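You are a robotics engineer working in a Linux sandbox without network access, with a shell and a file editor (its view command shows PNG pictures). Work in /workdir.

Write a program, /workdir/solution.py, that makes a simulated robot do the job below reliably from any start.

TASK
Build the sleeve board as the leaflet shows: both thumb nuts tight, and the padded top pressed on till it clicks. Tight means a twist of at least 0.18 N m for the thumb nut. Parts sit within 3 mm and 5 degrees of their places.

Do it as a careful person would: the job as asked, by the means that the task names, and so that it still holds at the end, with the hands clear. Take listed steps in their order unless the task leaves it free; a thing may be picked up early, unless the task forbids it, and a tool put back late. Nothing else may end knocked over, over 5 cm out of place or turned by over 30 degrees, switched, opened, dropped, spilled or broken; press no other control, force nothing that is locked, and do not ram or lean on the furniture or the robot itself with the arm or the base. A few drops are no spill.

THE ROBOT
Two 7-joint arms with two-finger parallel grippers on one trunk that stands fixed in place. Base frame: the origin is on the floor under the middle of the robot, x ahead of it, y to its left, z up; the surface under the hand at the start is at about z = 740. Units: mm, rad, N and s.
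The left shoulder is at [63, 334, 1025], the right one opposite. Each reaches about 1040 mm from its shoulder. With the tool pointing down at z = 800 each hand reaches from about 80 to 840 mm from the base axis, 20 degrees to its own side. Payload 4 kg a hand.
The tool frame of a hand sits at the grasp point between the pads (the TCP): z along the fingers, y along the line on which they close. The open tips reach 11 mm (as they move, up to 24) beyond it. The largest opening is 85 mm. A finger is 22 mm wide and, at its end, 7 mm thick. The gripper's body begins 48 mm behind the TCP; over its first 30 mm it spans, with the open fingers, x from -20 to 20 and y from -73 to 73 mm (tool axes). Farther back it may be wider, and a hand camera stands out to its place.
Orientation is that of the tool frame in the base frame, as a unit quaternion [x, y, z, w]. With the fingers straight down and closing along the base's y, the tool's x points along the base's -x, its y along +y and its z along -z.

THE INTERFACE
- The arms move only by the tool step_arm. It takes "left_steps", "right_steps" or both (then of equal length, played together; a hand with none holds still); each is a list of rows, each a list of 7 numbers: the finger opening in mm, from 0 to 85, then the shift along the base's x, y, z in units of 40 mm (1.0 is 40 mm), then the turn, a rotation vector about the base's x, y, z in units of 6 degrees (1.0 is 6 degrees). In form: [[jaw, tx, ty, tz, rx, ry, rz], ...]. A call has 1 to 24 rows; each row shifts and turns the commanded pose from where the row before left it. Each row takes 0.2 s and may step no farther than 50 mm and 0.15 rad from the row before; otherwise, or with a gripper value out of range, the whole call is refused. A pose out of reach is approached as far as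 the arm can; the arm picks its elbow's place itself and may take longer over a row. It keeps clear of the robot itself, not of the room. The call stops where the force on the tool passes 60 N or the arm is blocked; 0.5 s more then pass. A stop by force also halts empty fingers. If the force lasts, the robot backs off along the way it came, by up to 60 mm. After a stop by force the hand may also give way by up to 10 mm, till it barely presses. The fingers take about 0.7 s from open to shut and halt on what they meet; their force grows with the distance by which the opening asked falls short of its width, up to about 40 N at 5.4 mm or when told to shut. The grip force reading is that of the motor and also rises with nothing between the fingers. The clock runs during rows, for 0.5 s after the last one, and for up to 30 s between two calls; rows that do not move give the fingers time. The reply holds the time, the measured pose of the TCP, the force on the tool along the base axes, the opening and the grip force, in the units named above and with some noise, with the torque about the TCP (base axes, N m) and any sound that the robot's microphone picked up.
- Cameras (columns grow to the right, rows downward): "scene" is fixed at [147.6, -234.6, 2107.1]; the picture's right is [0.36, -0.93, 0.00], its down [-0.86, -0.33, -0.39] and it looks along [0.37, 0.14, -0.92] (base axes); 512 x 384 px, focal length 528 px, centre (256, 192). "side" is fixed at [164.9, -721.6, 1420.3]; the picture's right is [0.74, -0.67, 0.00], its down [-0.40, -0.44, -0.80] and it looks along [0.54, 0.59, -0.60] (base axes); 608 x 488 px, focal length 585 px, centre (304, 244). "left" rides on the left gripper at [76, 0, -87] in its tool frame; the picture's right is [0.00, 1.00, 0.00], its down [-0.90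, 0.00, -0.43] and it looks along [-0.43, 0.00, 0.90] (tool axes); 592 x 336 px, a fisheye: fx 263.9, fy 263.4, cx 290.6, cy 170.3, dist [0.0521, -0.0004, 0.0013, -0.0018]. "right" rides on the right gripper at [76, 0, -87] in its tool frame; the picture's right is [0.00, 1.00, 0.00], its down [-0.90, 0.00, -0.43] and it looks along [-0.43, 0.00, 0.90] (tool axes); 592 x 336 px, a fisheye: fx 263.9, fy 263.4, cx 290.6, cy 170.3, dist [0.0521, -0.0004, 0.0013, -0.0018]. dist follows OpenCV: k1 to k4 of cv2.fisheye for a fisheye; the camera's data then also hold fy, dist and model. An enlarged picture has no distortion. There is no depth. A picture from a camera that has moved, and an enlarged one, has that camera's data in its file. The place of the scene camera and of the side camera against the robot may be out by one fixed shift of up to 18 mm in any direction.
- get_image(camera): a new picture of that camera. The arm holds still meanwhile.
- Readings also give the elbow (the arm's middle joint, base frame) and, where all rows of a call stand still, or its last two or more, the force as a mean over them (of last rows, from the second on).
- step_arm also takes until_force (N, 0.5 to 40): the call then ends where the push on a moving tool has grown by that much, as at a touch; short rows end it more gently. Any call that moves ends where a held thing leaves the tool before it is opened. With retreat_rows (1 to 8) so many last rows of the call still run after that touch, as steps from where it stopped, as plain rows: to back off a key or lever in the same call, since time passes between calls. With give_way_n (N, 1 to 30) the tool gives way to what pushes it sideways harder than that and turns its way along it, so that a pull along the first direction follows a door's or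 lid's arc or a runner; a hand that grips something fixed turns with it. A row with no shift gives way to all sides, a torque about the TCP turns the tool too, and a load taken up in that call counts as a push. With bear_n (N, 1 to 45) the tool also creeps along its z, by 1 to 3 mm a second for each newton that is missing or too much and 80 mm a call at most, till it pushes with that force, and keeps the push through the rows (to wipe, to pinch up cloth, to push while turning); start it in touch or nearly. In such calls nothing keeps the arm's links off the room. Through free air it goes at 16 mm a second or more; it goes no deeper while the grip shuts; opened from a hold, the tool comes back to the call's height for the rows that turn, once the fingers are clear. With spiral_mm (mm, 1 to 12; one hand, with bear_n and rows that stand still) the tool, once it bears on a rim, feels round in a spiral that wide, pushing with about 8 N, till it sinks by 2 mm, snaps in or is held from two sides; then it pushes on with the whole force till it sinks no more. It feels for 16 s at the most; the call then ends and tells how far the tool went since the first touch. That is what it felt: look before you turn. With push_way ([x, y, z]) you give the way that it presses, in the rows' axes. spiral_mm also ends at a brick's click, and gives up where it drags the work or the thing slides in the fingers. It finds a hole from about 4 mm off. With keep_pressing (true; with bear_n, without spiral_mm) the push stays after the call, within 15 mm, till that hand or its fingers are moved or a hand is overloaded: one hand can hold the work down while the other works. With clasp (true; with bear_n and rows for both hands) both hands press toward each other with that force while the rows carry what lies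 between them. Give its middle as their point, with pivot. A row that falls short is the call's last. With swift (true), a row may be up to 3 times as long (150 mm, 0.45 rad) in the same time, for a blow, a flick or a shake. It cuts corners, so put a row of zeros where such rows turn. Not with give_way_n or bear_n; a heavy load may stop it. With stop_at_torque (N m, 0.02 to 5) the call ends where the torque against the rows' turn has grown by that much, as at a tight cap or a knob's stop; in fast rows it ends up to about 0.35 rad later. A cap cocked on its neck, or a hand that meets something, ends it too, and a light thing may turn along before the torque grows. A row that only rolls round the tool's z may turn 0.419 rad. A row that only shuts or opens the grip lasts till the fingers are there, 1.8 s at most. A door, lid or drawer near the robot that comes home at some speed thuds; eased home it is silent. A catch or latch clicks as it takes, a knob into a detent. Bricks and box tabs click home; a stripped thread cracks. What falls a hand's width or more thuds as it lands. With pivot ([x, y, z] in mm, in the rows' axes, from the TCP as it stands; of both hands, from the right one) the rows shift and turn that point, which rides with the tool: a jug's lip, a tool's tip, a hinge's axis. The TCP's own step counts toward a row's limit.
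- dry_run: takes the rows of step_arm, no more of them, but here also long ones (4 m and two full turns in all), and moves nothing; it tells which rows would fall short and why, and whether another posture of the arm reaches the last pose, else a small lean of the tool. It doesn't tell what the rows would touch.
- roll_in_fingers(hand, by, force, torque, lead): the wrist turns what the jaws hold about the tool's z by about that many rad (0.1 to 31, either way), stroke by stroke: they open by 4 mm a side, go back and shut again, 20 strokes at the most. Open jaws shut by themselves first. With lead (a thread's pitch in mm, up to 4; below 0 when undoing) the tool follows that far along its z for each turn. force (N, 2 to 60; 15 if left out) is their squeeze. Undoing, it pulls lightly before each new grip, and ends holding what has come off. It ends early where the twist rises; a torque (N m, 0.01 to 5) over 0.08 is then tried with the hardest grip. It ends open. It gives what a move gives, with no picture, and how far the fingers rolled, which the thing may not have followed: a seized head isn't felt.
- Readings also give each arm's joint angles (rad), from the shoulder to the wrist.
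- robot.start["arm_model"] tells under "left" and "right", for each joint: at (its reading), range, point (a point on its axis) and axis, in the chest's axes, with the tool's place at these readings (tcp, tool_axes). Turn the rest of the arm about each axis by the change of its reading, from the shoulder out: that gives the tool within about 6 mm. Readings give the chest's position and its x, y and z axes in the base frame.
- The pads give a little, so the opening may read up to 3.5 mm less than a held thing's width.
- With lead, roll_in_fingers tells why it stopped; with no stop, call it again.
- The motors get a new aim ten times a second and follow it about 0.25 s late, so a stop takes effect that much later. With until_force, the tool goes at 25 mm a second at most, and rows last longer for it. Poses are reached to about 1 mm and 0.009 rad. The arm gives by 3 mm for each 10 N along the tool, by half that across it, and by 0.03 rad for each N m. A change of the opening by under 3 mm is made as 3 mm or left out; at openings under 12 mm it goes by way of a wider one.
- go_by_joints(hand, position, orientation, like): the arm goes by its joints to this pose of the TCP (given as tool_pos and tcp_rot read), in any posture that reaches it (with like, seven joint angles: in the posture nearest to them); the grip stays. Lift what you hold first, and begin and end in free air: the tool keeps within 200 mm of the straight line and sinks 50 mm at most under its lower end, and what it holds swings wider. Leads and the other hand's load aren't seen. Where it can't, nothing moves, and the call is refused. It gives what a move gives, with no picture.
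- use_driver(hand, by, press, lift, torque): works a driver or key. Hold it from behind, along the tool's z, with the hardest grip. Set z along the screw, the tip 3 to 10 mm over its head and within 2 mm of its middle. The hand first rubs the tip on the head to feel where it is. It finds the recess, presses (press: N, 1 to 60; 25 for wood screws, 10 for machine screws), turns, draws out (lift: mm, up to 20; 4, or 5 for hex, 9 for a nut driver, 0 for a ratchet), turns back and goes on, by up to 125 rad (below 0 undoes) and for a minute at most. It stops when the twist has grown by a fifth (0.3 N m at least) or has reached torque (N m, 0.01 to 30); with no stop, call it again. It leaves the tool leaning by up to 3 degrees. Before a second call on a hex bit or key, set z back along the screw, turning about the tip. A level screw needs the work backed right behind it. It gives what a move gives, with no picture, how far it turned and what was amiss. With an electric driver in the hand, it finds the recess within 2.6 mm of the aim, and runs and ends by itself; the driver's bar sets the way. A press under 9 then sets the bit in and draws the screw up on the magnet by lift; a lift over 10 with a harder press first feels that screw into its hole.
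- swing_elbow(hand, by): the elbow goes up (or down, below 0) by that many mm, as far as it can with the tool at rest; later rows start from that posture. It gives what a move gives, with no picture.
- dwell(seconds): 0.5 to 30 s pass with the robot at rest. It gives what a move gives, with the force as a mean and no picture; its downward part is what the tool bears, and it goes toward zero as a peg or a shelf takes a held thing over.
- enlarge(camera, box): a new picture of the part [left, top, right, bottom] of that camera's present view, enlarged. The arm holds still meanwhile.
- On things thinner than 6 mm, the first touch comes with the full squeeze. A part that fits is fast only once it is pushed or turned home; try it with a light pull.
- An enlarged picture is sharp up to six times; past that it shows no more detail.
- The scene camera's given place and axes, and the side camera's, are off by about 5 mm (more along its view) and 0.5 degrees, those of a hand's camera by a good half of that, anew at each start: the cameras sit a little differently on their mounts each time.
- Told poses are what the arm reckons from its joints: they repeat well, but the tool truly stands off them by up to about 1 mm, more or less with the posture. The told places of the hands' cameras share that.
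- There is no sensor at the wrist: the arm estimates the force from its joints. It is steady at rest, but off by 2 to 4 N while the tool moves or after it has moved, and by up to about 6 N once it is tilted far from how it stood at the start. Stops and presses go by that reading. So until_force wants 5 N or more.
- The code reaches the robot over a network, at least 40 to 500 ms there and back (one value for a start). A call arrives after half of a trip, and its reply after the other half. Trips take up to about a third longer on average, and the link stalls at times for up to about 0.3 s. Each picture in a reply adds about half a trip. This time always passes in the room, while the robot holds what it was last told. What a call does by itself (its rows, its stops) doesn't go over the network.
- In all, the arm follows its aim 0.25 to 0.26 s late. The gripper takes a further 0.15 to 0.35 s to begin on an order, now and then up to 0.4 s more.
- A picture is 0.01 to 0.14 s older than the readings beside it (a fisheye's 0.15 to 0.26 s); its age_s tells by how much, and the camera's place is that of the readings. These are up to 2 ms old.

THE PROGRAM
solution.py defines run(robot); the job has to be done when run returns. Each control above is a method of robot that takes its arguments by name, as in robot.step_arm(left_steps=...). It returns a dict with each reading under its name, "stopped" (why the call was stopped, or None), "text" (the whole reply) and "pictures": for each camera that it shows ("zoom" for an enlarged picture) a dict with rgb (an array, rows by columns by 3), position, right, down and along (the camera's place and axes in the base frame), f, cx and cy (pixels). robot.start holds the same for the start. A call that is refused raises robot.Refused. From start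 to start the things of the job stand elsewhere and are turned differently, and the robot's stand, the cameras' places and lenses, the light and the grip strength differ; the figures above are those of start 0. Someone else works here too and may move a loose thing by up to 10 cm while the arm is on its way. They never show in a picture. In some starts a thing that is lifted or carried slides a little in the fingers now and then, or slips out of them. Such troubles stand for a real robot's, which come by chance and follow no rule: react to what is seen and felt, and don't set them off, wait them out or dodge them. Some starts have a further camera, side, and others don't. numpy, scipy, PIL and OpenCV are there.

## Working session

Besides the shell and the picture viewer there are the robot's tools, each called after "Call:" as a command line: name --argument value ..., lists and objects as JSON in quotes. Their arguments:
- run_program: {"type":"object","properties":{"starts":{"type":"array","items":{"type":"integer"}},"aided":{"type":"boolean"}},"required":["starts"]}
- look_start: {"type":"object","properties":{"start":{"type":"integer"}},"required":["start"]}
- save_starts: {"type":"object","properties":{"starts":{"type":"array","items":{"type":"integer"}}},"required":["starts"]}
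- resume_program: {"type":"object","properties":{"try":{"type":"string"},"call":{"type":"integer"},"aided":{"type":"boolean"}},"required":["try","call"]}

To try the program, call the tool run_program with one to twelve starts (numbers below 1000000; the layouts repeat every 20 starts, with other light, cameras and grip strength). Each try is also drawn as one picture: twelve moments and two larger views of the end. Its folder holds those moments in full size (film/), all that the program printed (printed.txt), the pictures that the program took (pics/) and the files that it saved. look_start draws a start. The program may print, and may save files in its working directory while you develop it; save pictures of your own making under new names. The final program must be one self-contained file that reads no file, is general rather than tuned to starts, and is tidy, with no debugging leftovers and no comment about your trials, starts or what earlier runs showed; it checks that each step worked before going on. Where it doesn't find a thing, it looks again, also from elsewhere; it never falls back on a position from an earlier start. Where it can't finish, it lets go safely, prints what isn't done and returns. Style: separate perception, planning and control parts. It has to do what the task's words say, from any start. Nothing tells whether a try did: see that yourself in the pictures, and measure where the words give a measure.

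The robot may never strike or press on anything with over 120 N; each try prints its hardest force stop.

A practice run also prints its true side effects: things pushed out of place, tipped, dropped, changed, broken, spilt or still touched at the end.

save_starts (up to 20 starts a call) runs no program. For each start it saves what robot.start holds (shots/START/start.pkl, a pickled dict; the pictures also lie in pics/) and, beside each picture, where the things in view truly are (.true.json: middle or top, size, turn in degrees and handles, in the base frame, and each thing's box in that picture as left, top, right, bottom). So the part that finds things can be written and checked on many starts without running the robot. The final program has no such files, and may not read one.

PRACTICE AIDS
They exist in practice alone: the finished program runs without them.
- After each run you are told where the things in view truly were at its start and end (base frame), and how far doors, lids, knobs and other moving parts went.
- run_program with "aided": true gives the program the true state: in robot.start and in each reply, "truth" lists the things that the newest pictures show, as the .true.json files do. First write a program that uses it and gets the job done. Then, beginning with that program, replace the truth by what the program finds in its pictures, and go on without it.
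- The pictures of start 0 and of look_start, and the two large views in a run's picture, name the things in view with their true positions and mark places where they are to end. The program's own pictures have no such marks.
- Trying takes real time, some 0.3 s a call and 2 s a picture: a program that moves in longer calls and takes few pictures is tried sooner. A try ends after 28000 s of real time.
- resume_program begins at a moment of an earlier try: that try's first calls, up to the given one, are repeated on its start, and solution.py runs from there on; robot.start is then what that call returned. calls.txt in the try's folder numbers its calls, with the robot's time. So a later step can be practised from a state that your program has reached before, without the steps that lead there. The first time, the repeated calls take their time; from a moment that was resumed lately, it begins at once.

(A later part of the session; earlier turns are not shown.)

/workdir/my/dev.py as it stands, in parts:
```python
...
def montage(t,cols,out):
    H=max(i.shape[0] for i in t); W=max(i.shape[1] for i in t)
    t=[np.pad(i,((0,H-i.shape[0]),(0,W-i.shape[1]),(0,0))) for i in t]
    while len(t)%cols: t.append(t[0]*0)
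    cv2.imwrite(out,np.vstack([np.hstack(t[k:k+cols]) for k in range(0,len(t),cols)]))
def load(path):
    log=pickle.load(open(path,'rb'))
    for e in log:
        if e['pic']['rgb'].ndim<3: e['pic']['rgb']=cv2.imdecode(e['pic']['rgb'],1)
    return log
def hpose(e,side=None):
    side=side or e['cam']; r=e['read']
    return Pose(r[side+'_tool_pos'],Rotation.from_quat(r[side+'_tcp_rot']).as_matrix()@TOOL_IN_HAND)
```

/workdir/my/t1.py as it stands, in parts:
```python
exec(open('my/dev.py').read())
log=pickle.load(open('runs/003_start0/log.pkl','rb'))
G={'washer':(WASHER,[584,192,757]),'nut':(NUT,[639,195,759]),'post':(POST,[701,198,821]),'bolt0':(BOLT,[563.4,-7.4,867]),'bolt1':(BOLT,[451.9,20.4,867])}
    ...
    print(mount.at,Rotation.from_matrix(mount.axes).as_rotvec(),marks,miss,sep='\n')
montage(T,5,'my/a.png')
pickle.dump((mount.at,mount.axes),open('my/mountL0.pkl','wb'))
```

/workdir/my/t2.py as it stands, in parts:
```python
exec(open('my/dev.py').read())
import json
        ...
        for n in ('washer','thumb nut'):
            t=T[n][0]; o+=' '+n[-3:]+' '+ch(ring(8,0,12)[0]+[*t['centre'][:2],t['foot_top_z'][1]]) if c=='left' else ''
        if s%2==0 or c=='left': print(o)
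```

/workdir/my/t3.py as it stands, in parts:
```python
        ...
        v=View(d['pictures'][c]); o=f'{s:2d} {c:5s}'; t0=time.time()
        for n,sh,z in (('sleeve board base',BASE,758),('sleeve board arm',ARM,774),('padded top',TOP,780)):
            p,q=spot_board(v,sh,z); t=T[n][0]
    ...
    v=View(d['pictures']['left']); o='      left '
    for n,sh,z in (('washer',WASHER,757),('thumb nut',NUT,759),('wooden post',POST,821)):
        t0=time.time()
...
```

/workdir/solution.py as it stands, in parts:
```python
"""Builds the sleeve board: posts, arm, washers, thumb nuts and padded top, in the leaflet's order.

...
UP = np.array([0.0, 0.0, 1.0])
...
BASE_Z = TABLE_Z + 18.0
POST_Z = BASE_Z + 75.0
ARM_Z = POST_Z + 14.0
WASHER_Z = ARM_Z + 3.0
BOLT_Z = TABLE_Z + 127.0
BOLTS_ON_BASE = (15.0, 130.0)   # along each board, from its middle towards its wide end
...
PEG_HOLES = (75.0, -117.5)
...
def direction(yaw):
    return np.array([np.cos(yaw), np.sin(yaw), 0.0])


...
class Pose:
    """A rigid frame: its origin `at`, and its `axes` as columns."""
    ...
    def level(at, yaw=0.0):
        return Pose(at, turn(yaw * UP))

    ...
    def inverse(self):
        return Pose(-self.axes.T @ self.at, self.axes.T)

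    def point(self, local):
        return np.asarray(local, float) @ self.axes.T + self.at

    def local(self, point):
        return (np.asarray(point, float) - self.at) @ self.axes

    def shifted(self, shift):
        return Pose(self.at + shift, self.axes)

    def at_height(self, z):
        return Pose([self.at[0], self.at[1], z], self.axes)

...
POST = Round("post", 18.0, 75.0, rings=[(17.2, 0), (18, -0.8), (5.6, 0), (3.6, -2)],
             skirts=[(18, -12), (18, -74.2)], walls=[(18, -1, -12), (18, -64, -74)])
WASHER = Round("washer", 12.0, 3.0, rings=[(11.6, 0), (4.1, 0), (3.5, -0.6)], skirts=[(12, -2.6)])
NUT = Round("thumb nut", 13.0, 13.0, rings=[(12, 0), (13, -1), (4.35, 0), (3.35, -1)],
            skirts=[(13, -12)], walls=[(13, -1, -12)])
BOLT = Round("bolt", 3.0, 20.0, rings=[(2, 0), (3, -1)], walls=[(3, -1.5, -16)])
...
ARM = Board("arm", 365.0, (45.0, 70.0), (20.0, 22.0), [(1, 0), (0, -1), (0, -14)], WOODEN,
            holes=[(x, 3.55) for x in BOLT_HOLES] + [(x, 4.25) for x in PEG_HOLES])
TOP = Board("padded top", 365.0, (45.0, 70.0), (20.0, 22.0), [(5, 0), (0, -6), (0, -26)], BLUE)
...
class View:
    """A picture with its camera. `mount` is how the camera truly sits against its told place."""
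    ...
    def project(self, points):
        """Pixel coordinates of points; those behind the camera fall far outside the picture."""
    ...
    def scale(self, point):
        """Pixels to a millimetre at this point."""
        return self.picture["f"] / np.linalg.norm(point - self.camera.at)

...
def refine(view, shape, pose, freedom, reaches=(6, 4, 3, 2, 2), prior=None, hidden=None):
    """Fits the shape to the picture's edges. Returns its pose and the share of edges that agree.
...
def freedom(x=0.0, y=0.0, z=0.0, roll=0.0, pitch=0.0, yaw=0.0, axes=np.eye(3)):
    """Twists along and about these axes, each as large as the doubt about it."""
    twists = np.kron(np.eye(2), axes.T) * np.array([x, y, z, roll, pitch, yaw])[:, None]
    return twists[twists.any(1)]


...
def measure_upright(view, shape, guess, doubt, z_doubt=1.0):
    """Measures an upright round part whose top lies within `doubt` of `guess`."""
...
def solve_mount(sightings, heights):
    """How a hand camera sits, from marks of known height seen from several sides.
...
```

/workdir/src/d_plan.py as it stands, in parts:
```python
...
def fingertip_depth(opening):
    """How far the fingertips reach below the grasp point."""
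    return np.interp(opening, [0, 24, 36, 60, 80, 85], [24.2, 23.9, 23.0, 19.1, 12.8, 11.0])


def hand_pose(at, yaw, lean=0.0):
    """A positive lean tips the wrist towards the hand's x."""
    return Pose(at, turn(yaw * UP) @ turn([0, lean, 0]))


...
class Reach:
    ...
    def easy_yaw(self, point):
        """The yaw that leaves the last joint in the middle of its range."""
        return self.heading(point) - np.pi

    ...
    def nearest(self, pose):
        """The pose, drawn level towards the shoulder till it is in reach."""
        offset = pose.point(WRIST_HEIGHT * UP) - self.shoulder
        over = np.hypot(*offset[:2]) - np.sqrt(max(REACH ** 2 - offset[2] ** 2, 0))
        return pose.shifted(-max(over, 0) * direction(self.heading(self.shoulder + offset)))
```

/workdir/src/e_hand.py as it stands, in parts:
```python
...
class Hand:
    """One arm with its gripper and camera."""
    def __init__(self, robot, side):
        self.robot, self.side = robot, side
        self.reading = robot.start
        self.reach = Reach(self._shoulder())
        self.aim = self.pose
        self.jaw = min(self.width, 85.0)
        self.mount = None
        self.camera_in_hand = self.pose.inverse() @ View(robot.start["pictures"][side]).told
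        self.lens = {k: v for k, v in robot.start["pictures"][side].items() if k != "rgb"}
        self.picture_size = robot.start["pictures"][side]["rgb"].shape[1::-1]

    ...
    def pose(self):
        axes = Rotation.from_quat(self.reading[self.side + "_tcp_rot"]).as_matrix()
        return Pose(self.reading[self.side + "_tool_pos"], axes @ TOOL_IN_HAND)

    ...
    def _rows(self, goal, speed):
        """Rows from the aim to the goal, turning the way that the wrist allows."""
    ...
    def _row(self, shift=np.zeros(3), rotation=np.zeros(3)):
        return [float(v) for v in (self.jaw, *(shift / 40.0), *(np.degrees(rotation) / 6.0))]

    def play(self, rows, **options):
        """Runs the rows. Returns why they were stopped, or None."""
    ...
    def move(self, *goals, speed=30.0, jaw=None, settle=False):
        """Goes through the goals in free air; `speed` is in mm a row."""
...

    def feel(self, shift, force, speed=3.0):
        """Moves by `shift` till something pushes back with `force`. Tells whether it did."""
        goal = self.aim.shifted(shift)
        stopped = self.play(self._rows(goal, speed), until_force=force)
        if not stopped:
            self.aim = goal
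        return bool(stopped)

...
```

View /workdir/start0/pics/000_side.png

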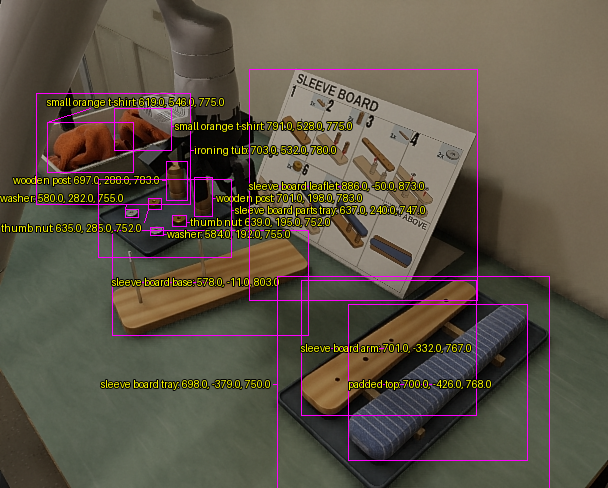

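View /workdir/my/scenes0.png

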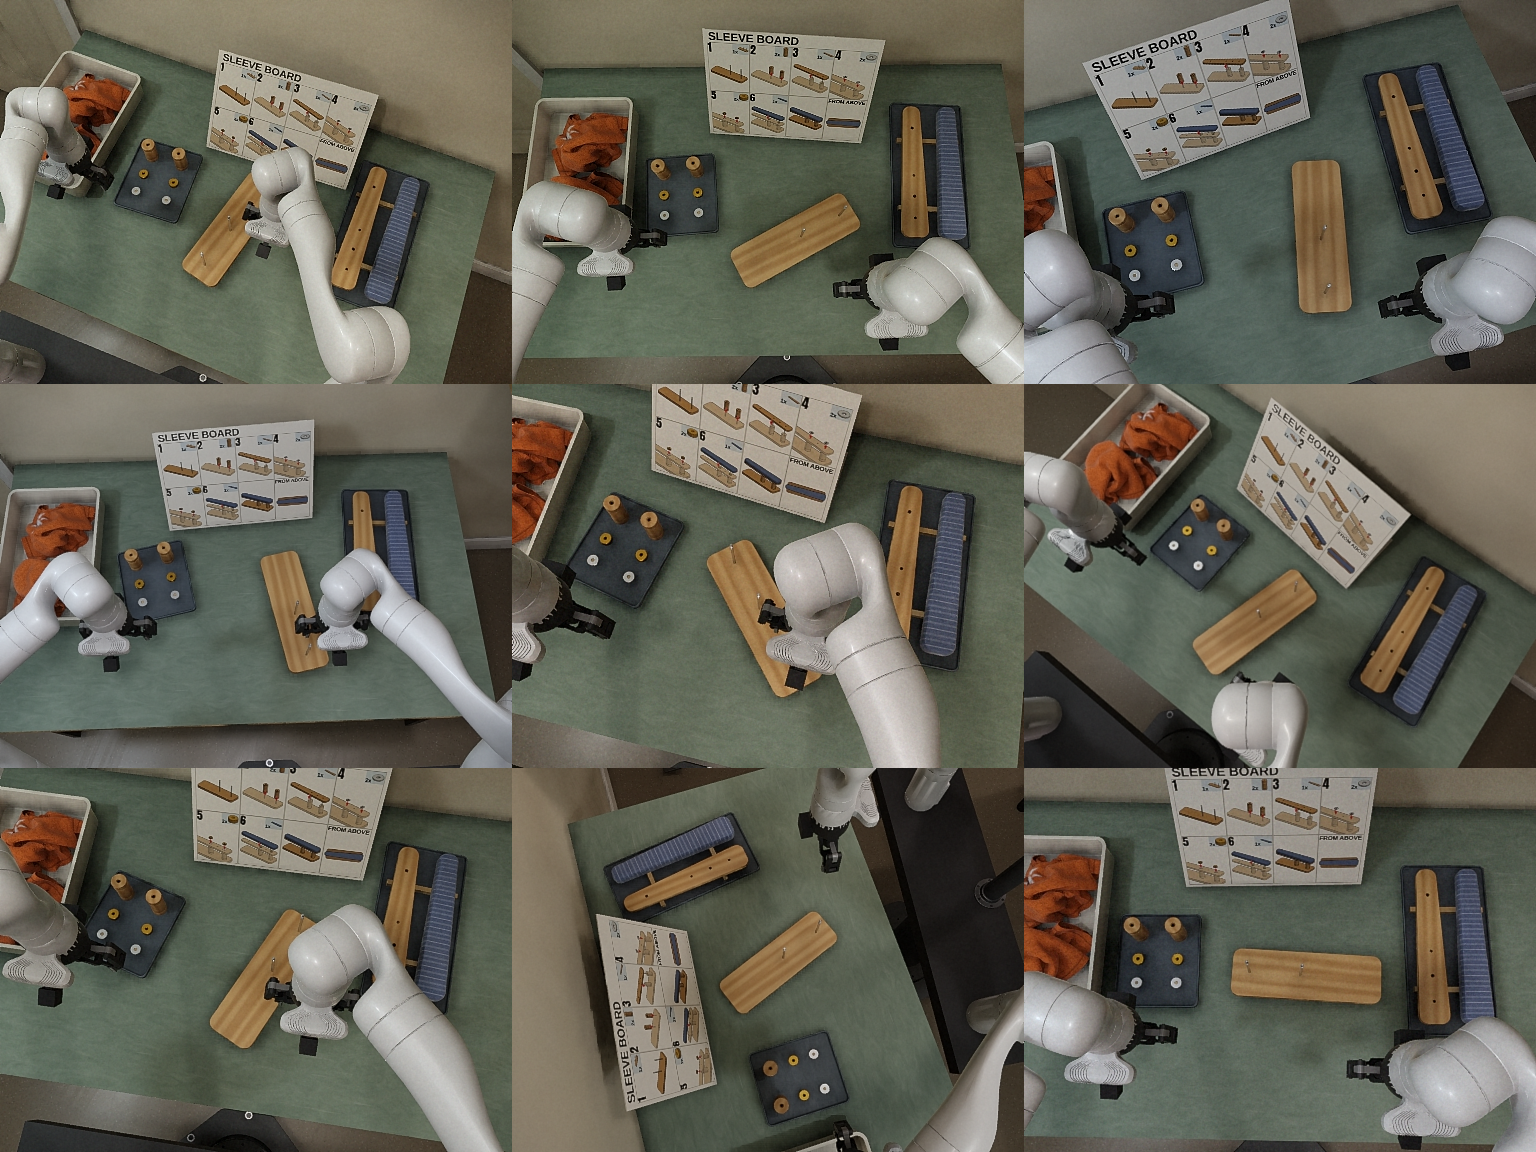

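```bash
cd /workdir && cat > my/t4.py <<'E'
exec(open('my/dev.py').read())
T=[]
for f in ('runs/003_start0/log.pkl','runs/004_start0/log.pkl'):
    log=pickle.load(open(f,'rb'))
    for i,e in enumerate(log):
        print(f[5:8],i,e['tag'],e['hand'],e['pic']['rgb'].shape,e['read'][e['hand']+'_tool_pos'],e['read'][e['hand']+'_width'])
        if 'fy' in e['pic']:
            im=e['pic']['rgb'][...,::-1].copy(); cv2.putText(im,f"{f[5:8]} {i} w{e['read'][e['hand']+'_width']}",(5,330),0,0.5,(0,255,255),1); T.append(im)
montage(T[:12],3,'my/a.png')
E
python3 my/t4.py; grep -n -i "side effect\|hardest" -r runs/005_start0/* | head
```

```text
003 0 survey right (336, 592, 3) [449.8, -349.6, 1049.6] 85.1
003 1 survey left (336, 592, 3) [559.7, 240.0, 999.8] 85.1
003 2 washer left (592, 592, 3) [583.7, 192.0, 870.7] 45.1
003 3 washer left (592, 592, 3) [583.9, 190.9, 869.9] 45.1
003 4 washer left (592, 592, 3) [584.1, 192.1, 870.5] 45.1
003 5 washer left (592, 592, 3) [584.1, 191.9, 869.0] 45.1
003 6 nut left (592, 592, 3) [638.7, 195.4, 869.8] 45.1
003 7 nut left (592, 592, 3) [638.6, 194.8, 870.5] 45.1
003 8 nut left (592, 592, 3) [639.5, 194.9, 869.7] 45.1
003 9 nut left (592, 592, 3) [638.4, 194.3, 869.4] 45.1
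003 10 post left (592, 592, 3) [700.6, 198.0, 870.2] 45.1
003 11 post left (592, 592, 3) [700.2, 197.7, 869.8] 45.1
003 12 post left (592, 592, 3) [700.7, 198.3, 870.1] 45.1
003 13 base left (336, 592, 3) [564.0, 21.6, 994.3] 45.1
003 14 base left (592, 592, 3) [564.0, 21.6, 994.3] 45.1
003 15 bolt0 left (592, 592, 3) [568.4, 6.0, 947.2] 45.1
003 16 bolt0 left (592, 592, 3) [572.1, -10.3, 909.2] 45.1
003 17 bolt0 left (592, 592, 3) [573.5, -9.5, 910.4] 45.1
003 18 bolt0 left (592, 592, 3) [573.3, -10.1, 911.1] 45.1
003 19 bolt0 left (336, 592, 3) [573.3, -10.1, 911.1] 45.1
003 20 bolt1 left (592, 592, 3) [452.4, 20.7, 910.7] 45.1
003 21 bolt1 left (592, 592, 3) [452.6, 19.8, 910.5] 45.1
003 22 bolt1 left (592, 592, 3) [451.9, 20.0, 909.4] 45.1
003 23 bolt1 left (592, 592, 3) [451.5, 19.9, 909.6] 45.1
003 24 bolt1 left (336, 592, 3) [451.5, 19.9, 909.6] 45.1
003 25 arm right (336, 592, 3) [560.3, -331.6, 859.5] 85.1
003 26 arm right (592, 592, 3) [560.3, -331.6, 859.5] 85.1
003 27 arm right (336, 592, 3) [659.5, -332.3, 859.9] 85.1
003 28 arm right (592, 592, 3) [659.5, -332.3, 859.9] 85.1
003 29 arm right (336, 592, 3) [760.1, -332.7, 860.0] 85.1
003 30 arm right (592, 592, 3) [760.1, -332.7, 860.0] 85.1
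003 31 both right (592, 592, 3) [690.0, -379.5, 1000.3] 85.1
004 0 shut left (592, 592, 3) [419.4, 180.3, 900.0] 0.0
004 1 top right (336, 592, 3) [690.0, -426.5, 859.6] 85.1
004 2 top right (336, 592, 3) [689.5, -425.9, 839.5] 59.2
004 3 top right (336, 592, 3) [450.1, -250.4, 959.6] 59.2
004 4 under left (336, 592, 3) [450.7, -49.3, 900.7] 84.8
004 5 under left (592, 592, 3) [450.7, -49.3, 900.7] 84.8
004 6 under left (592, 592, 3) [450.7, -49.3, 900.7] 84.8
004 7 under left (336, 592, 3) [450.2, -49.4, 900.4] 84.8
004 8 under left (592, 592, 3) [450.2, -49.4, 900.4] 84.8
004 9 under left (592, 592, 3) [450.2, -49.4, 900.4] 84.8
004 10 under left (592, 592, 3) [450.2, -49.4, 900.4] 84.8
```

View /workdir/my/a.png

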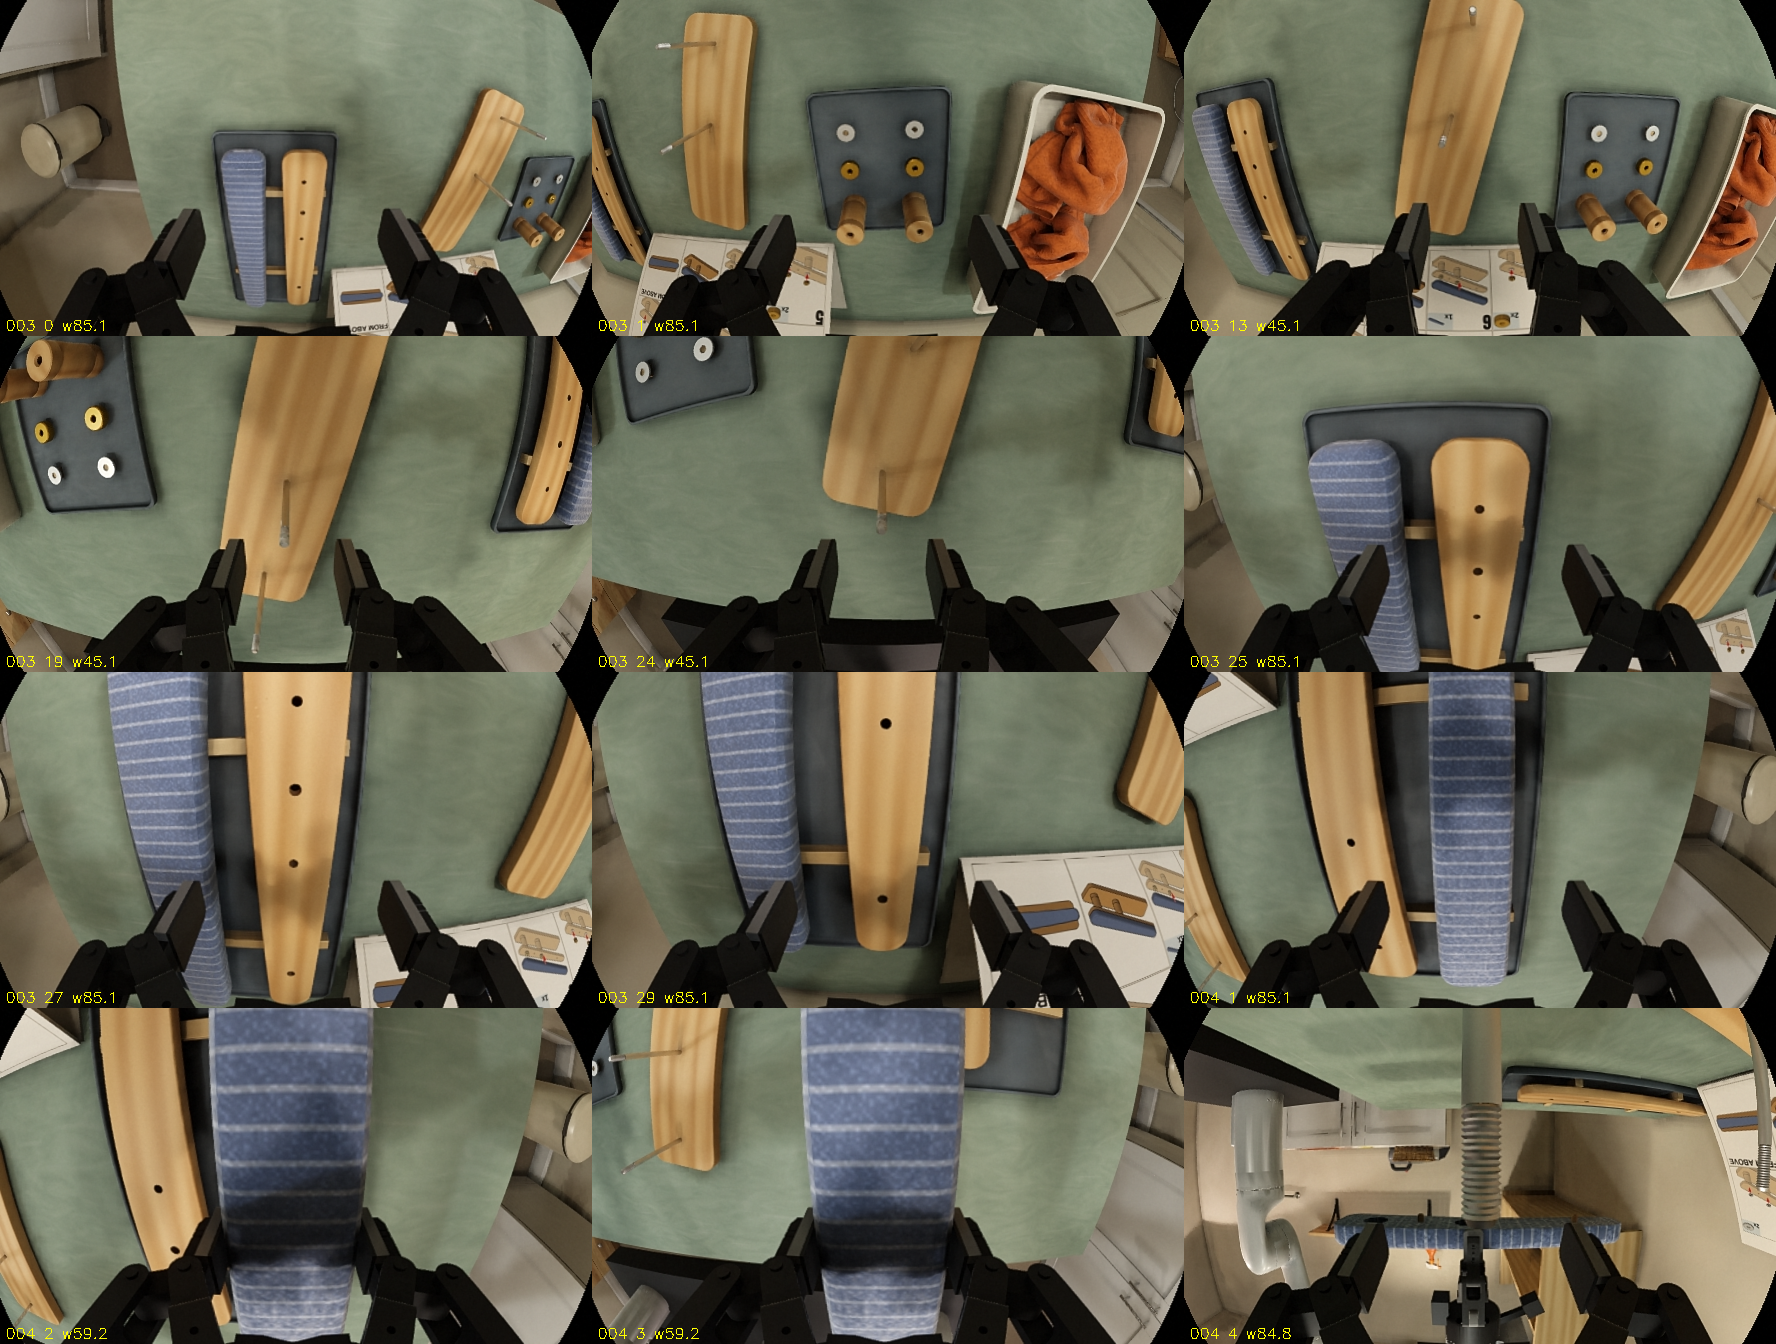

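```bash
cd /workdir && python3 - <<'E'
import re
s=open('src/e_hand.py').read()
s=s.replace('''        self.mount = None
''','''        self.mount = None
        self.table_colour = None
        self.held, self.held_pose = None, None
''')
old=s[s.index("    def feel(self"):]
new='''    def close_in(self, goal, heights=(9.0, 4.0, 0.0)):
        """Comes down on the goal in stages, each of which mends the error that the last one left."""
        for height in heights:
            self.aim = self.pose
            self.move(goal.shifted(height * UP), speed=10.0, settle=True)

    def feel(self, shift, force, speed=3.0):
        """Moves by `shift` till something pushes back with `force`. Tells whether it did."""
        goal = self.aim.shifted(shift)
        stopped = self.play(self._rows(goal, speed), until_force=force)
        if not stopped:
            self.aim = goal
        return bool(stopped)

    def set_jaw(self, opening):
        self.jaw = opening
        self.play([self._row()])

    def park(self):
        self.rise(1000.0)
        at = np.array([330.0, np.copysign(480.0, self.reach.shoulder[1]), 1000.0])
        self.move(hand_pose(at, self.reach.easy_yaw(at)), speed=45.0)

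    def rise(self, z):
        if self.aim.at[2] < z - 1.0:
            self.move(self.reach.nearest(self.aim.at_height(z)))

    # ----- pictures

    def _view(self, picture):
        blockers = [(self.pose, *box) for box in gripper_boxes(self.width)]
        return View(picture, self.mount, self.table_colour, blockers)

    def overview(self):
        return self._view(self.robot.get_image(camera=self.side)["pictures"][self.side])

    def close_up(self, points, margin=8.0):
        """An enlarged picture that holds these points, with `margin` mm round them."""
        camera = self.pose @ self.camera_in_hand
        whole = View(dict(self.lens, rgb=np.zeros((1, 1, 3)), position=camera.at, right=camera.axes[:, 0],
                          down=camera.axes[:, 1], along=camera.axes[:, 2]), self.mount)
        points = np.atleast_2d(points)
        pixels = np.clip(whole.project(points), 0, self.picture_size)
        pad = margin * np.array([[whole.scale(point)] for point in points])
        low, high = (pixels - pad).min(0), (pixels + pad).max(0)
        middle, half = (low + high) / 2, np.maximum((high - low) / 2, 45)
        box = np.clip([middle - half, middle + half], 0, self.picture_size).ravel()
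        reply = self.robot.enlarge(camera=self.side, box=[int(v) for v in box])
        return self._view(reply["pictures"]["zoom"])
'''
s=s.replace(old,new)
open('src/e_hand.py','w').write(s)
s=open('src/d_plan.py').read()
s=s.replace('''def hand_pose(''','''def gripper_boxes(opening):
    """The (low, high) corners of boxes that hold the gripper, in the hand's frame."""
    pad = opening / 2
    side = [([-12, pad - 0.3, -fingertip_depth(opening) - 0.5], [12, pad + 9, 18]),
            ([-16, pad + 3, 8], [16, 75, 48]), ([-21, 0.5 * pad, 26], [21, 75, 48])]
    boxes = [(np.array(low, float), np.array(high, float)) for low, high in side]
    boxes += [(low * [1, -1, 1], high * [1, -1, 1]) for low, high in boxes]
    return boxes + [(np.array([-22.0, -75, 46]), np.array([22.0, 75, 130]))]


def hand_pose(''',1)
open('src/d_plan.py','w').write(s)
E
cat > my/e4.py <<'E'
# experiment: nominal mechanics, coarse places from truth
def tr(robot,name):
    seen={}
    t=robot.start['truth']
    if isinstance(t,dict): t=t.get('things',t)
    for th in t:
        if th['name']==name: seen[tuple(th['centre'])]=th
    return list(seen.values())
def calibrate(hand,marks,z):
    mid=np.mean([g for _,g in marks],0); easy=hand.reach.easy_yaw(mid); views=[]
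    for dy,dz in ((np.pi/2,50),(0,0),(-np.pi/2,0)):
        hand.move(hand.reach.nearest(hand_pose([*mid[:2],z+dz],easy+dy)),jaw=85,settle=True)
        views.append(hand.close_up([g for _,g in marks],25))
    for it in range(2):
        S=[]
        for v in views:
            v.camera=v.told@hand.mount if hand.mount else v.told
            for k,(sh,g) in enumerate(marks):
                p,q=measure_upright(v,sh,g,8 if it==0 else 2,1.0)
                print(sh.name,p.at,round(q,2))
                if q>0.45: S.append((v.told,k,v.camera.local(p.at)))
        hand.mount,pl,miss=solve_mount(S,np.array([g[2] for _,g in marks]))
        print('mount',hand.mount.at,Rotation.from_matrix(hand.mount.axes).as_rotvec()*1000,pl,miss)
        marks=[(sh,np.r_[p[:2],g[2]]) for (sh,g),p in zip(marks,pl)]
    return [g for _,g in marks]
def fetch(hand,sh,g,tipz):
    robot=hand.robot; yaw=hand.reach.easy_yaw(g); op=2*sh.radius+15
    gz=tipz+fingertip_depth(2*sh.radius)
    robot.tag='pre '+sh.name
    hand.move(hand_pose([*g[:2],920],yaw),hand_pose([*g[:2],g[2]+38],yaw),jaw=op,settle=True)
    p,q=measure_upright(hand.close_up(g,sh.radius+10),sh,g,5); print('part',p.at,q)
    hand.aim=hand.pose
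    goal=hand_pose([*p.at[:2],gz],yaw)
    print('touch',hand.feel(goal.at-hand.aim.at,7,5))
    hand.set_jaw(0); held=hand.pose.inverse()@Pose.level(p.at,yaw); print('held',held.at,hand.width)
    robot.tag='grip '+sh.name
    inhand(hand,sh,held)
    hand.move(hand.pose.shifted((885+sh.height-g[2])*UP))
    return held
def inhand(hand,sh,held,also=()):
    P=hand.pose@held
    v=hand.close_up([P.at,P.point([0,0,-sh.height]),*also],sh.radius+4)
    p,q=refine(v,sh,P,freedom(3,0.5,1.5,0.01,0.05,axes=hand.pose.axes))
    h=hand.pose.inverse()@p; print('inhand',h.at,Rotation.from_matrix(h.axes).as_rotvec(),q)
    return h,v
def put(hand,sh,held,bolt,seat):
    robot=hand.robot; yaw=hand.reach.easy_yaw(bolt)
    def over(dz,fw=0): return Pose.level(bolt+(dz+sh.height)*UP+fw*direction(yaw),yaw)@held.inverse()
    robot.tag='hover '+sh.name
    hand.move(over(18,25),over(8,25),settle=True)
    held,v=inhand(hand,sh,held,[bolt])
    p,q=measure_upright(v,BOLT,bolt,5,0.3); print('bolt',p.at,q); bolt=np.r_[p.at[:2],BOLT_Z]
    hand.move(over(12)); hand.close_in(over(2),(6,3,0)); print('err',hand.pose.at-over(2).at)
    robot.tag='over '+sh.name
    hand.close_up([bolt],20)
    t=hand.feel((seat-3-BOLT_Z-2)*UP,7); print('touch',t,'bottom',(hand.pose@held).point([0,0,-sh.height]))
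    return bolt
def run(robot):
    L=Hand(robot,'left'); R=Hand(robot,'right')
    R.park()
    marks=[(sh,np.array([*t['centre'][:2],t['foot_top_z'][1]])) for n,sh in(('wooden post',POST),('washer',WASHER),('thumb nut',NUT)) for t in tr(robot,n)]
    robot.tag='calL'; G=calibrate(L,marks,880)
    t=tr(robot,'sleeve board base')[0]; base=Pose.level([*t['centre'][:2],BASE_Z],np.radians(t['yaw']))
    bolts=[base.point([s,0,BOLT_Z-BASE_Z]) for s in BOLTS_ON_BASE]
    robot.tag='base'; L.move(hand_pose([*base.at[:2],1040],L.reach.easy_yaw(base.at)+np.pi/2),settle=True); L.overview(); L.close_up([base.point([x,0,0]) for x in(-170,170)],60)
    for k in (0,1):
        held=fetch(L,POST,G[k],G[k][2]-30)
        bolts[k]=put(L,POST,held,bolts[k],BASE_Z)
        L.set_jaw(52); L.move(L.pose.at_height(910),settle=True); robot.tag='after post'; L.close_up([bolts[k],bolts[k]-34*UP],25)
    L.park()
    robot.tag='calR'; B=calibrate(R,[(BOLT,b) for b in bolts]+[(POST,np.r_[b[:2],POST_Z]) for b in bolts],920)[:2]
    def board(name,sh,z,gz):
        t=tr(robot,name)[0]; P=Pose.level([*t['centre'][:2],z],np.radians(t['yaw']))
        robot.tag='look '+sh.name
        R.move(R.pose.at_height(1000),R.reach.nearest(hand_pose([*P.at[:2],1000],R.reach.easy_yaw(P.at)-np.pi/2)),jaw=85,settle=True); R.overview()
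        v=R.close_up([P.point([x,0,0]) for x in(-182,182)],40)
        p,q=refine(v,sh,P,freedom(5,5,1,yaw=0.03),(10,6,4,3,2,2)); print(sh.name,p.at,np.degrees(p.yaw),q)
        for s in (-110,110):
            R.move(R.reach.nearest(hand_pose([*P.point([s,0,0])[:2],860],P.yaw+np.pi/2)),settle=True); R.overview(); R.close_up(P.point([[s-75,0,0],[s+75,0,0]]),30)
        R.move(hand_pose(p.point([13,0,80]),p.yaw),jaw=76,settle=True); R.overview(); R.close_up(P.point([[-60,0,0],[130,0,0]]),30)
        R.aim=R.pose; print('touch',R.feel(np.r_[p.point([13,0,0])[:2],gz]-R.aim.at,7,5)); R.overview()
        R.set_jaw(0); held=R.pose.inverse()@p; print('held',held.at,held.yaw,R.width); robot.tag='grip '+sh.name; R.overview(); R.close_up(P.point([[-60,0,0],[75,0,0]]),30)
        R.move(R.pose.shifted(40*UP),R.pose.shifted([-60,0,150]),settle=True); R.overview()
        return held
    held=board('sleeve board arm',ARM,774,774.5)
    d=B[1]-B[0]; yaw=np.arctan2(d[1],d[0]); seat=Pose.level((B[0]+B[1])/2-75*direction(yaw),yaw).at_height(ARM_Z)
    def over(z): return seat.at_height(z)@held.inverse()
    R.move(over(915),settle=True); robot.tag='hover arm'; R.overview(); R.close_up((R.pose@held).point([[-60,0,0],[75,0,0]]),30)
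    R.close_in(over(883)); t=R.feel(-39*UP,7); print('touch',t,(R.pose@held).at)
    R.set_jaw(76); R.move(R.pose.at_height(930),settle=True); robot.tag='after arm'; R.overview(); R.park()
    for k in (0,1):
        held=fetch(L,WASHER,G[2+k],749)
        bolts[k]=put(L,WASHER,held,bolts[k],ARM_Z+6)
        L.set_jaw(40); L.move(L.pose.at_height(910),settle=True); robot.tag='after washer'; L.close_up([bolts[k],bolts[k]-17*UP],20)
    for k in (0,1):
        held=fetch(L,NUT,G[4+k],747.3)
        bolts[k]=put(L,NUT,held,bolts[k],WASHER_Z)
        robot.tag='screw'; L.close_up([bolts[k]],25)
        for i in range(6):
            r=robot.roll_in_fingers(hand='left',by=31,force=15,torque=0.3,lead=1.0); L.reading=r; L.aim=L.pose; L.jaw=L.width
            print(r['text'][:400].split('\n')[0]); L.close_up([bolts[k]],25)
            if r['stopped']: break
        L.set_jaw(40); L.move(L.pose.at_height(910),settle=True); robot.tag='after nut'; L.close_up([bolts[k],bolts[k]-17*UP],20)
    L.park()
    robot.tag='pegholes'; R.move(R.reach.nearest(hand_pose([*seat.at[:2],1020],yaw+np.pi/2)),settle=True); R.overview()
    v=R.close_up([seat.point([x,0,0]) for x in(-182,182)],40); seat,q=refine(v,ARM,seat,freedom(5,5,0.3,yaw=0.03),(10,6,4,3,2,2)); print('arm',seat.at,np.degrees(seat.yaw),q)
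    for s in PEG_HOLES:
        R.move(R.reach.nearest(hand_pose(seat.point([s,0,60]),yaw+np.pi/2)),settle=True); R.close_up(seat.point([s,0,0]),25)
    held=board('padded top',TOP,786,782)
    R.move(over(925),settle=True); robot.tag='hover top'; R.overview()
    R.close_in(over(ARM_Z+26+18)); t=R.feel(-22*UP,10); print('touch',t,(R.pose@held).at)
    t=R.feel(-22*UP,35); print('touch',t,(R.pose@held).at)
    R.set_jaw(76); R.move(R.pose.at_height(930),settle=True); robot.tag='after top'; R.overview()
    for s in PEG_HOLES:
        R.move(hand_pose(seat.point([s,0,26+45]),yaw),jaw=0,settle=True)
        R.feel(-30*UP,8); R.feel(-20*UP,40); R.move(R.pose.at_height(930))
    R.park()
E
python3 - <<'E'
import pickle
d=pickle.load(open('/workdir/shots/0/start.pkl','rb')); print(d.keys())
E
cat src/[a-e]_*.py my/e4.py my/trace.py > solution.py && python3 -c "import solution"
```

```text
dict_keys(['stopped', 'text', 'time', 'left_tool_pos', 'left_tcp_rot', 'left_ft_force', 'left_wrist_torque', 'left_width', 'left_grasp_force', 'left_joint angles', 'left_elbow', 'right_tool_pos', 'right_tcp_rot', 'right_ft_force', 'right_wrist_torque', 'right_width', 'right_grasp_force', 'right_joint angles', 'right_elbow', 'chest position', 'chest axes', 'pictures', 'arm_model'])
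```

Call:
run_program --starts '[0]' --aided true

```text
start 0: the program crashed; ended at 646 s after 182 calls; force stops 0; side effects: none; picture: runs/006_start0/film.png
truly, at the start (base frame, mm): sleeve board base middle [578.0, -11.0, 803.0], turned 166.0 degrees; sleeve board arm middle [701.0, -332.0, 767.0], turned 179.0 degrees; wooden post middle [697.0, 288.0, 783.0], turned -87.0 degrees; washer middle [580.0, 282.0, 755.0], turned -87.0 degrees; wooden post middle [701.0, 198.0, 783.0], turned -87.0 degrees; washer middle [584.0, 192.0, 755.0], turned -87.0 degrees; thumb nut middle [635.0, 285.0, 752.0], turned -87.0 degrees; thumb nut middle [639.0, 195.0, 752.0], turned -87.0 degrees; padded top middle [700.0, -426.0, 768.0], turned 179.0 degrees; sleeve board parts tray middle [637.0, 240.0, 747.0], turned -87.0 degrees; small orange t-shirt middle [619.0, 546.0, 775.0], its own corners (two of the hem, then the upper outer ends) [[536.0, 533.0, 747.0], [604.0, 549.0, 745.0], [661.0, 440.0, 745.0], [563.0, 621.0, 745.0]], the middle of its top edge [695.0, 517.0, 749.0], 20% lying open; ironing tub middle [703.0, 532.0, 780.0], turned -91.0 degrees; sleeve board tray middle [698.0, -379.0, 750.0], turned -91.0 degrees; sleeve board leaflet middle [886.0, -50.0, 873.0], turned -88.0 degrees; small orange t-shirt middle [791.0, 528.0, 775.0], its own corners (two of the hem, then the upper outer ends) [[761.0, 520.0, 746.0], [787.0, 510.0, 745.0], [853.0, 442.0, 745.0], [780.0, 628.0, 746.0]], the middle of its top edge [834.0, 556.0, 746.0], 20% lying open
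truly, at the end (base frame, mm): sleeve board base middle [578.0, -11.0, 803.0], turned 166.0 degrees; sleeve board arm middle [580.0, -11.0, 842.0], turned 166.0 degrees; wooden post middle [564.0, -8.0, 797.0], turned -117.0 degrees; washer middle [564.0, -8.0, 850.0], turned -111.0 degrees; wooden post middle [453.0, 20.0, 797.0], turned -114.0 degrees; washer middle [452.0, 19.0, 850.0], turned -114.0 degrees; thumb nut middle [564.0, -7.0, 858.0], turned -129.0 degrees; thumb nut middle [452.0, 20.0, 858.0], turned -127.0 degrees; padded top middle [700.0, -426.0, 768.0], turned 179.0 degrees; sleeve board leaflet middle [886.0, -50.0, 873.0], turned -88.0 degrees; sleeve board tray middle [698.0, -379.0, 750.0], turned -91.0 degrees; small orange t-shirt middle [619.0, 546.0, 775.0], its own corners (two of the hem, then the upper outer ends) [[536.0, 533.0, 747.0], [604.0, 549.0, 745.0], [661.0, 440.0, 745.0], [563.0, 621.0, 745.0]], the middle of its top edge [695.0, 517.0, 749.0], 20% lying open; sleeve board parts tray middle [637.0, 240.0, 747.0], turned -87.0 degrees; ironing tub middle [703.0, 532.0, 780.0], turned -91.0 degrees
': 9.006, 'strokes': 5} 
time: 620.8
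  #168 622.2 step l  [451.8, 20.4, 877.2] F[1.5, -1.2, -0.6] Tz-0.13 w40.0 j1.55,2.21 {'left_mean force': [1.39, -1.16, -0.47], 'right_mean force': [1.93, -0.43, 0.64]} 
  #169 623.7 step l  [451.5, 20.4, 910.2] F[1.4, -0.7, -0.4] Tz-0.05 w40.0 j1.50,2.24 {'left_mean force': [1.41, -0.33, -0.17], 'right_mean force': [1.93, -0.47, 0.65]} 
  #171 625.4 step l  [451.2, 20.0, 1000.0] F[0.7, -0.6, -0.4] Tz-0.02 w40.0 j1.34,2.31  
  #172 630.8 step l  [348.8, 405.9, 999.6] F[0.8, -1.2, 0.3] Tz0.03 w40.0 j1.98,0.36  
  #173 632.3 step l  [329.6, 479.9, 999.8] F[0.7, -0.7, -1.8] Tz0.08 w40.0 j1.96,-0.01  
  #174 637.3 step r  [581.5, -10.2, 1019.3] F[-0.3, 0.5, -0.4] Tz0.0 w76.8 j0.77,0.80 {'left_mean force': [0.96, -0.21, 0.08], 'right_mean force': [0.11, 0.55, -0.43]} 
arm [580.15 -10.12 847.29] 166.2974112460298 0.6183745583038869
  #177 639.9 step r  [507.6, 7.3, 906.9] F[-0.4, 0.7, 0.3] Tz0.0 w76.8 j1.29,0.70 {'left_mean force': [1.03, -0.21, 0.05], 'right_mean force': [-0.35, 0.32, 0.15]} 
  #179 642.8 step r  [694.9, -38.3, 907.0] F[-0.4, 2.0, -0.7] Tz0.03 w76.8 j0.36,0.91 {'left_mean force': [0.89, 0.0, -0.38], 'right_mean force': [0.22, 1.61, -0.69]} 
  #181 644.3 step r  [693.9, -38.7, 952.9] F[0.9, -1.2, 0.1] Tz-0.14 w85.1 j0.04,0.89 {'right hand out of reach, approached as far as the arm can': 'row 3 (row 3: joint 4 at its end (1 is at the shoulder); short by 12.0 mm and 0.0 rad)'} 
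  #182 646.3 step r  [694.0, -100.1, 953.0] F[1.7, 0.5, 1.2] Tz0.04 w85.1 j0.50,0.52 {'left_mean force': [1.22, 0.18, -0.22], 'right_mean force': [1.61, 0.48, 0.95]} 
Traceback (most recent call last):
  File "solution.py", line 818, in run
    try: _run(_Traced(robot))
         ~~~~^^^^^^^^^^^^^^^^
  File "solution.py", line 785, in run
    held=board('padded top',TOP,786,782)
  File "solution.py", line 751, in board
    R.move(R.pose.at_height(1000),R.reach.nearest(hand_pose([*P.at[:2],1000],R.reach.easy_yaw(P.at)-np.pi/2)),jaw=85,settle=True); R.overview()
    ~~~~~~^^^^^^^^^^^^^^^^^^^^^^^^^^^^^^^^^^^^^^^^^^^^^^^^^^^^^^^^^^^^^^^^^^^^^^^^^^^^^^^^^^^^^^^^^^^^^^^^^^^^^^^^^^^^^^^^^^^^^^^
  File "solution.py", line 626, in move
    raise Trouble(f"the {self.side} hand fell short")
<run_path>.Trouble: the right hand fell short
```

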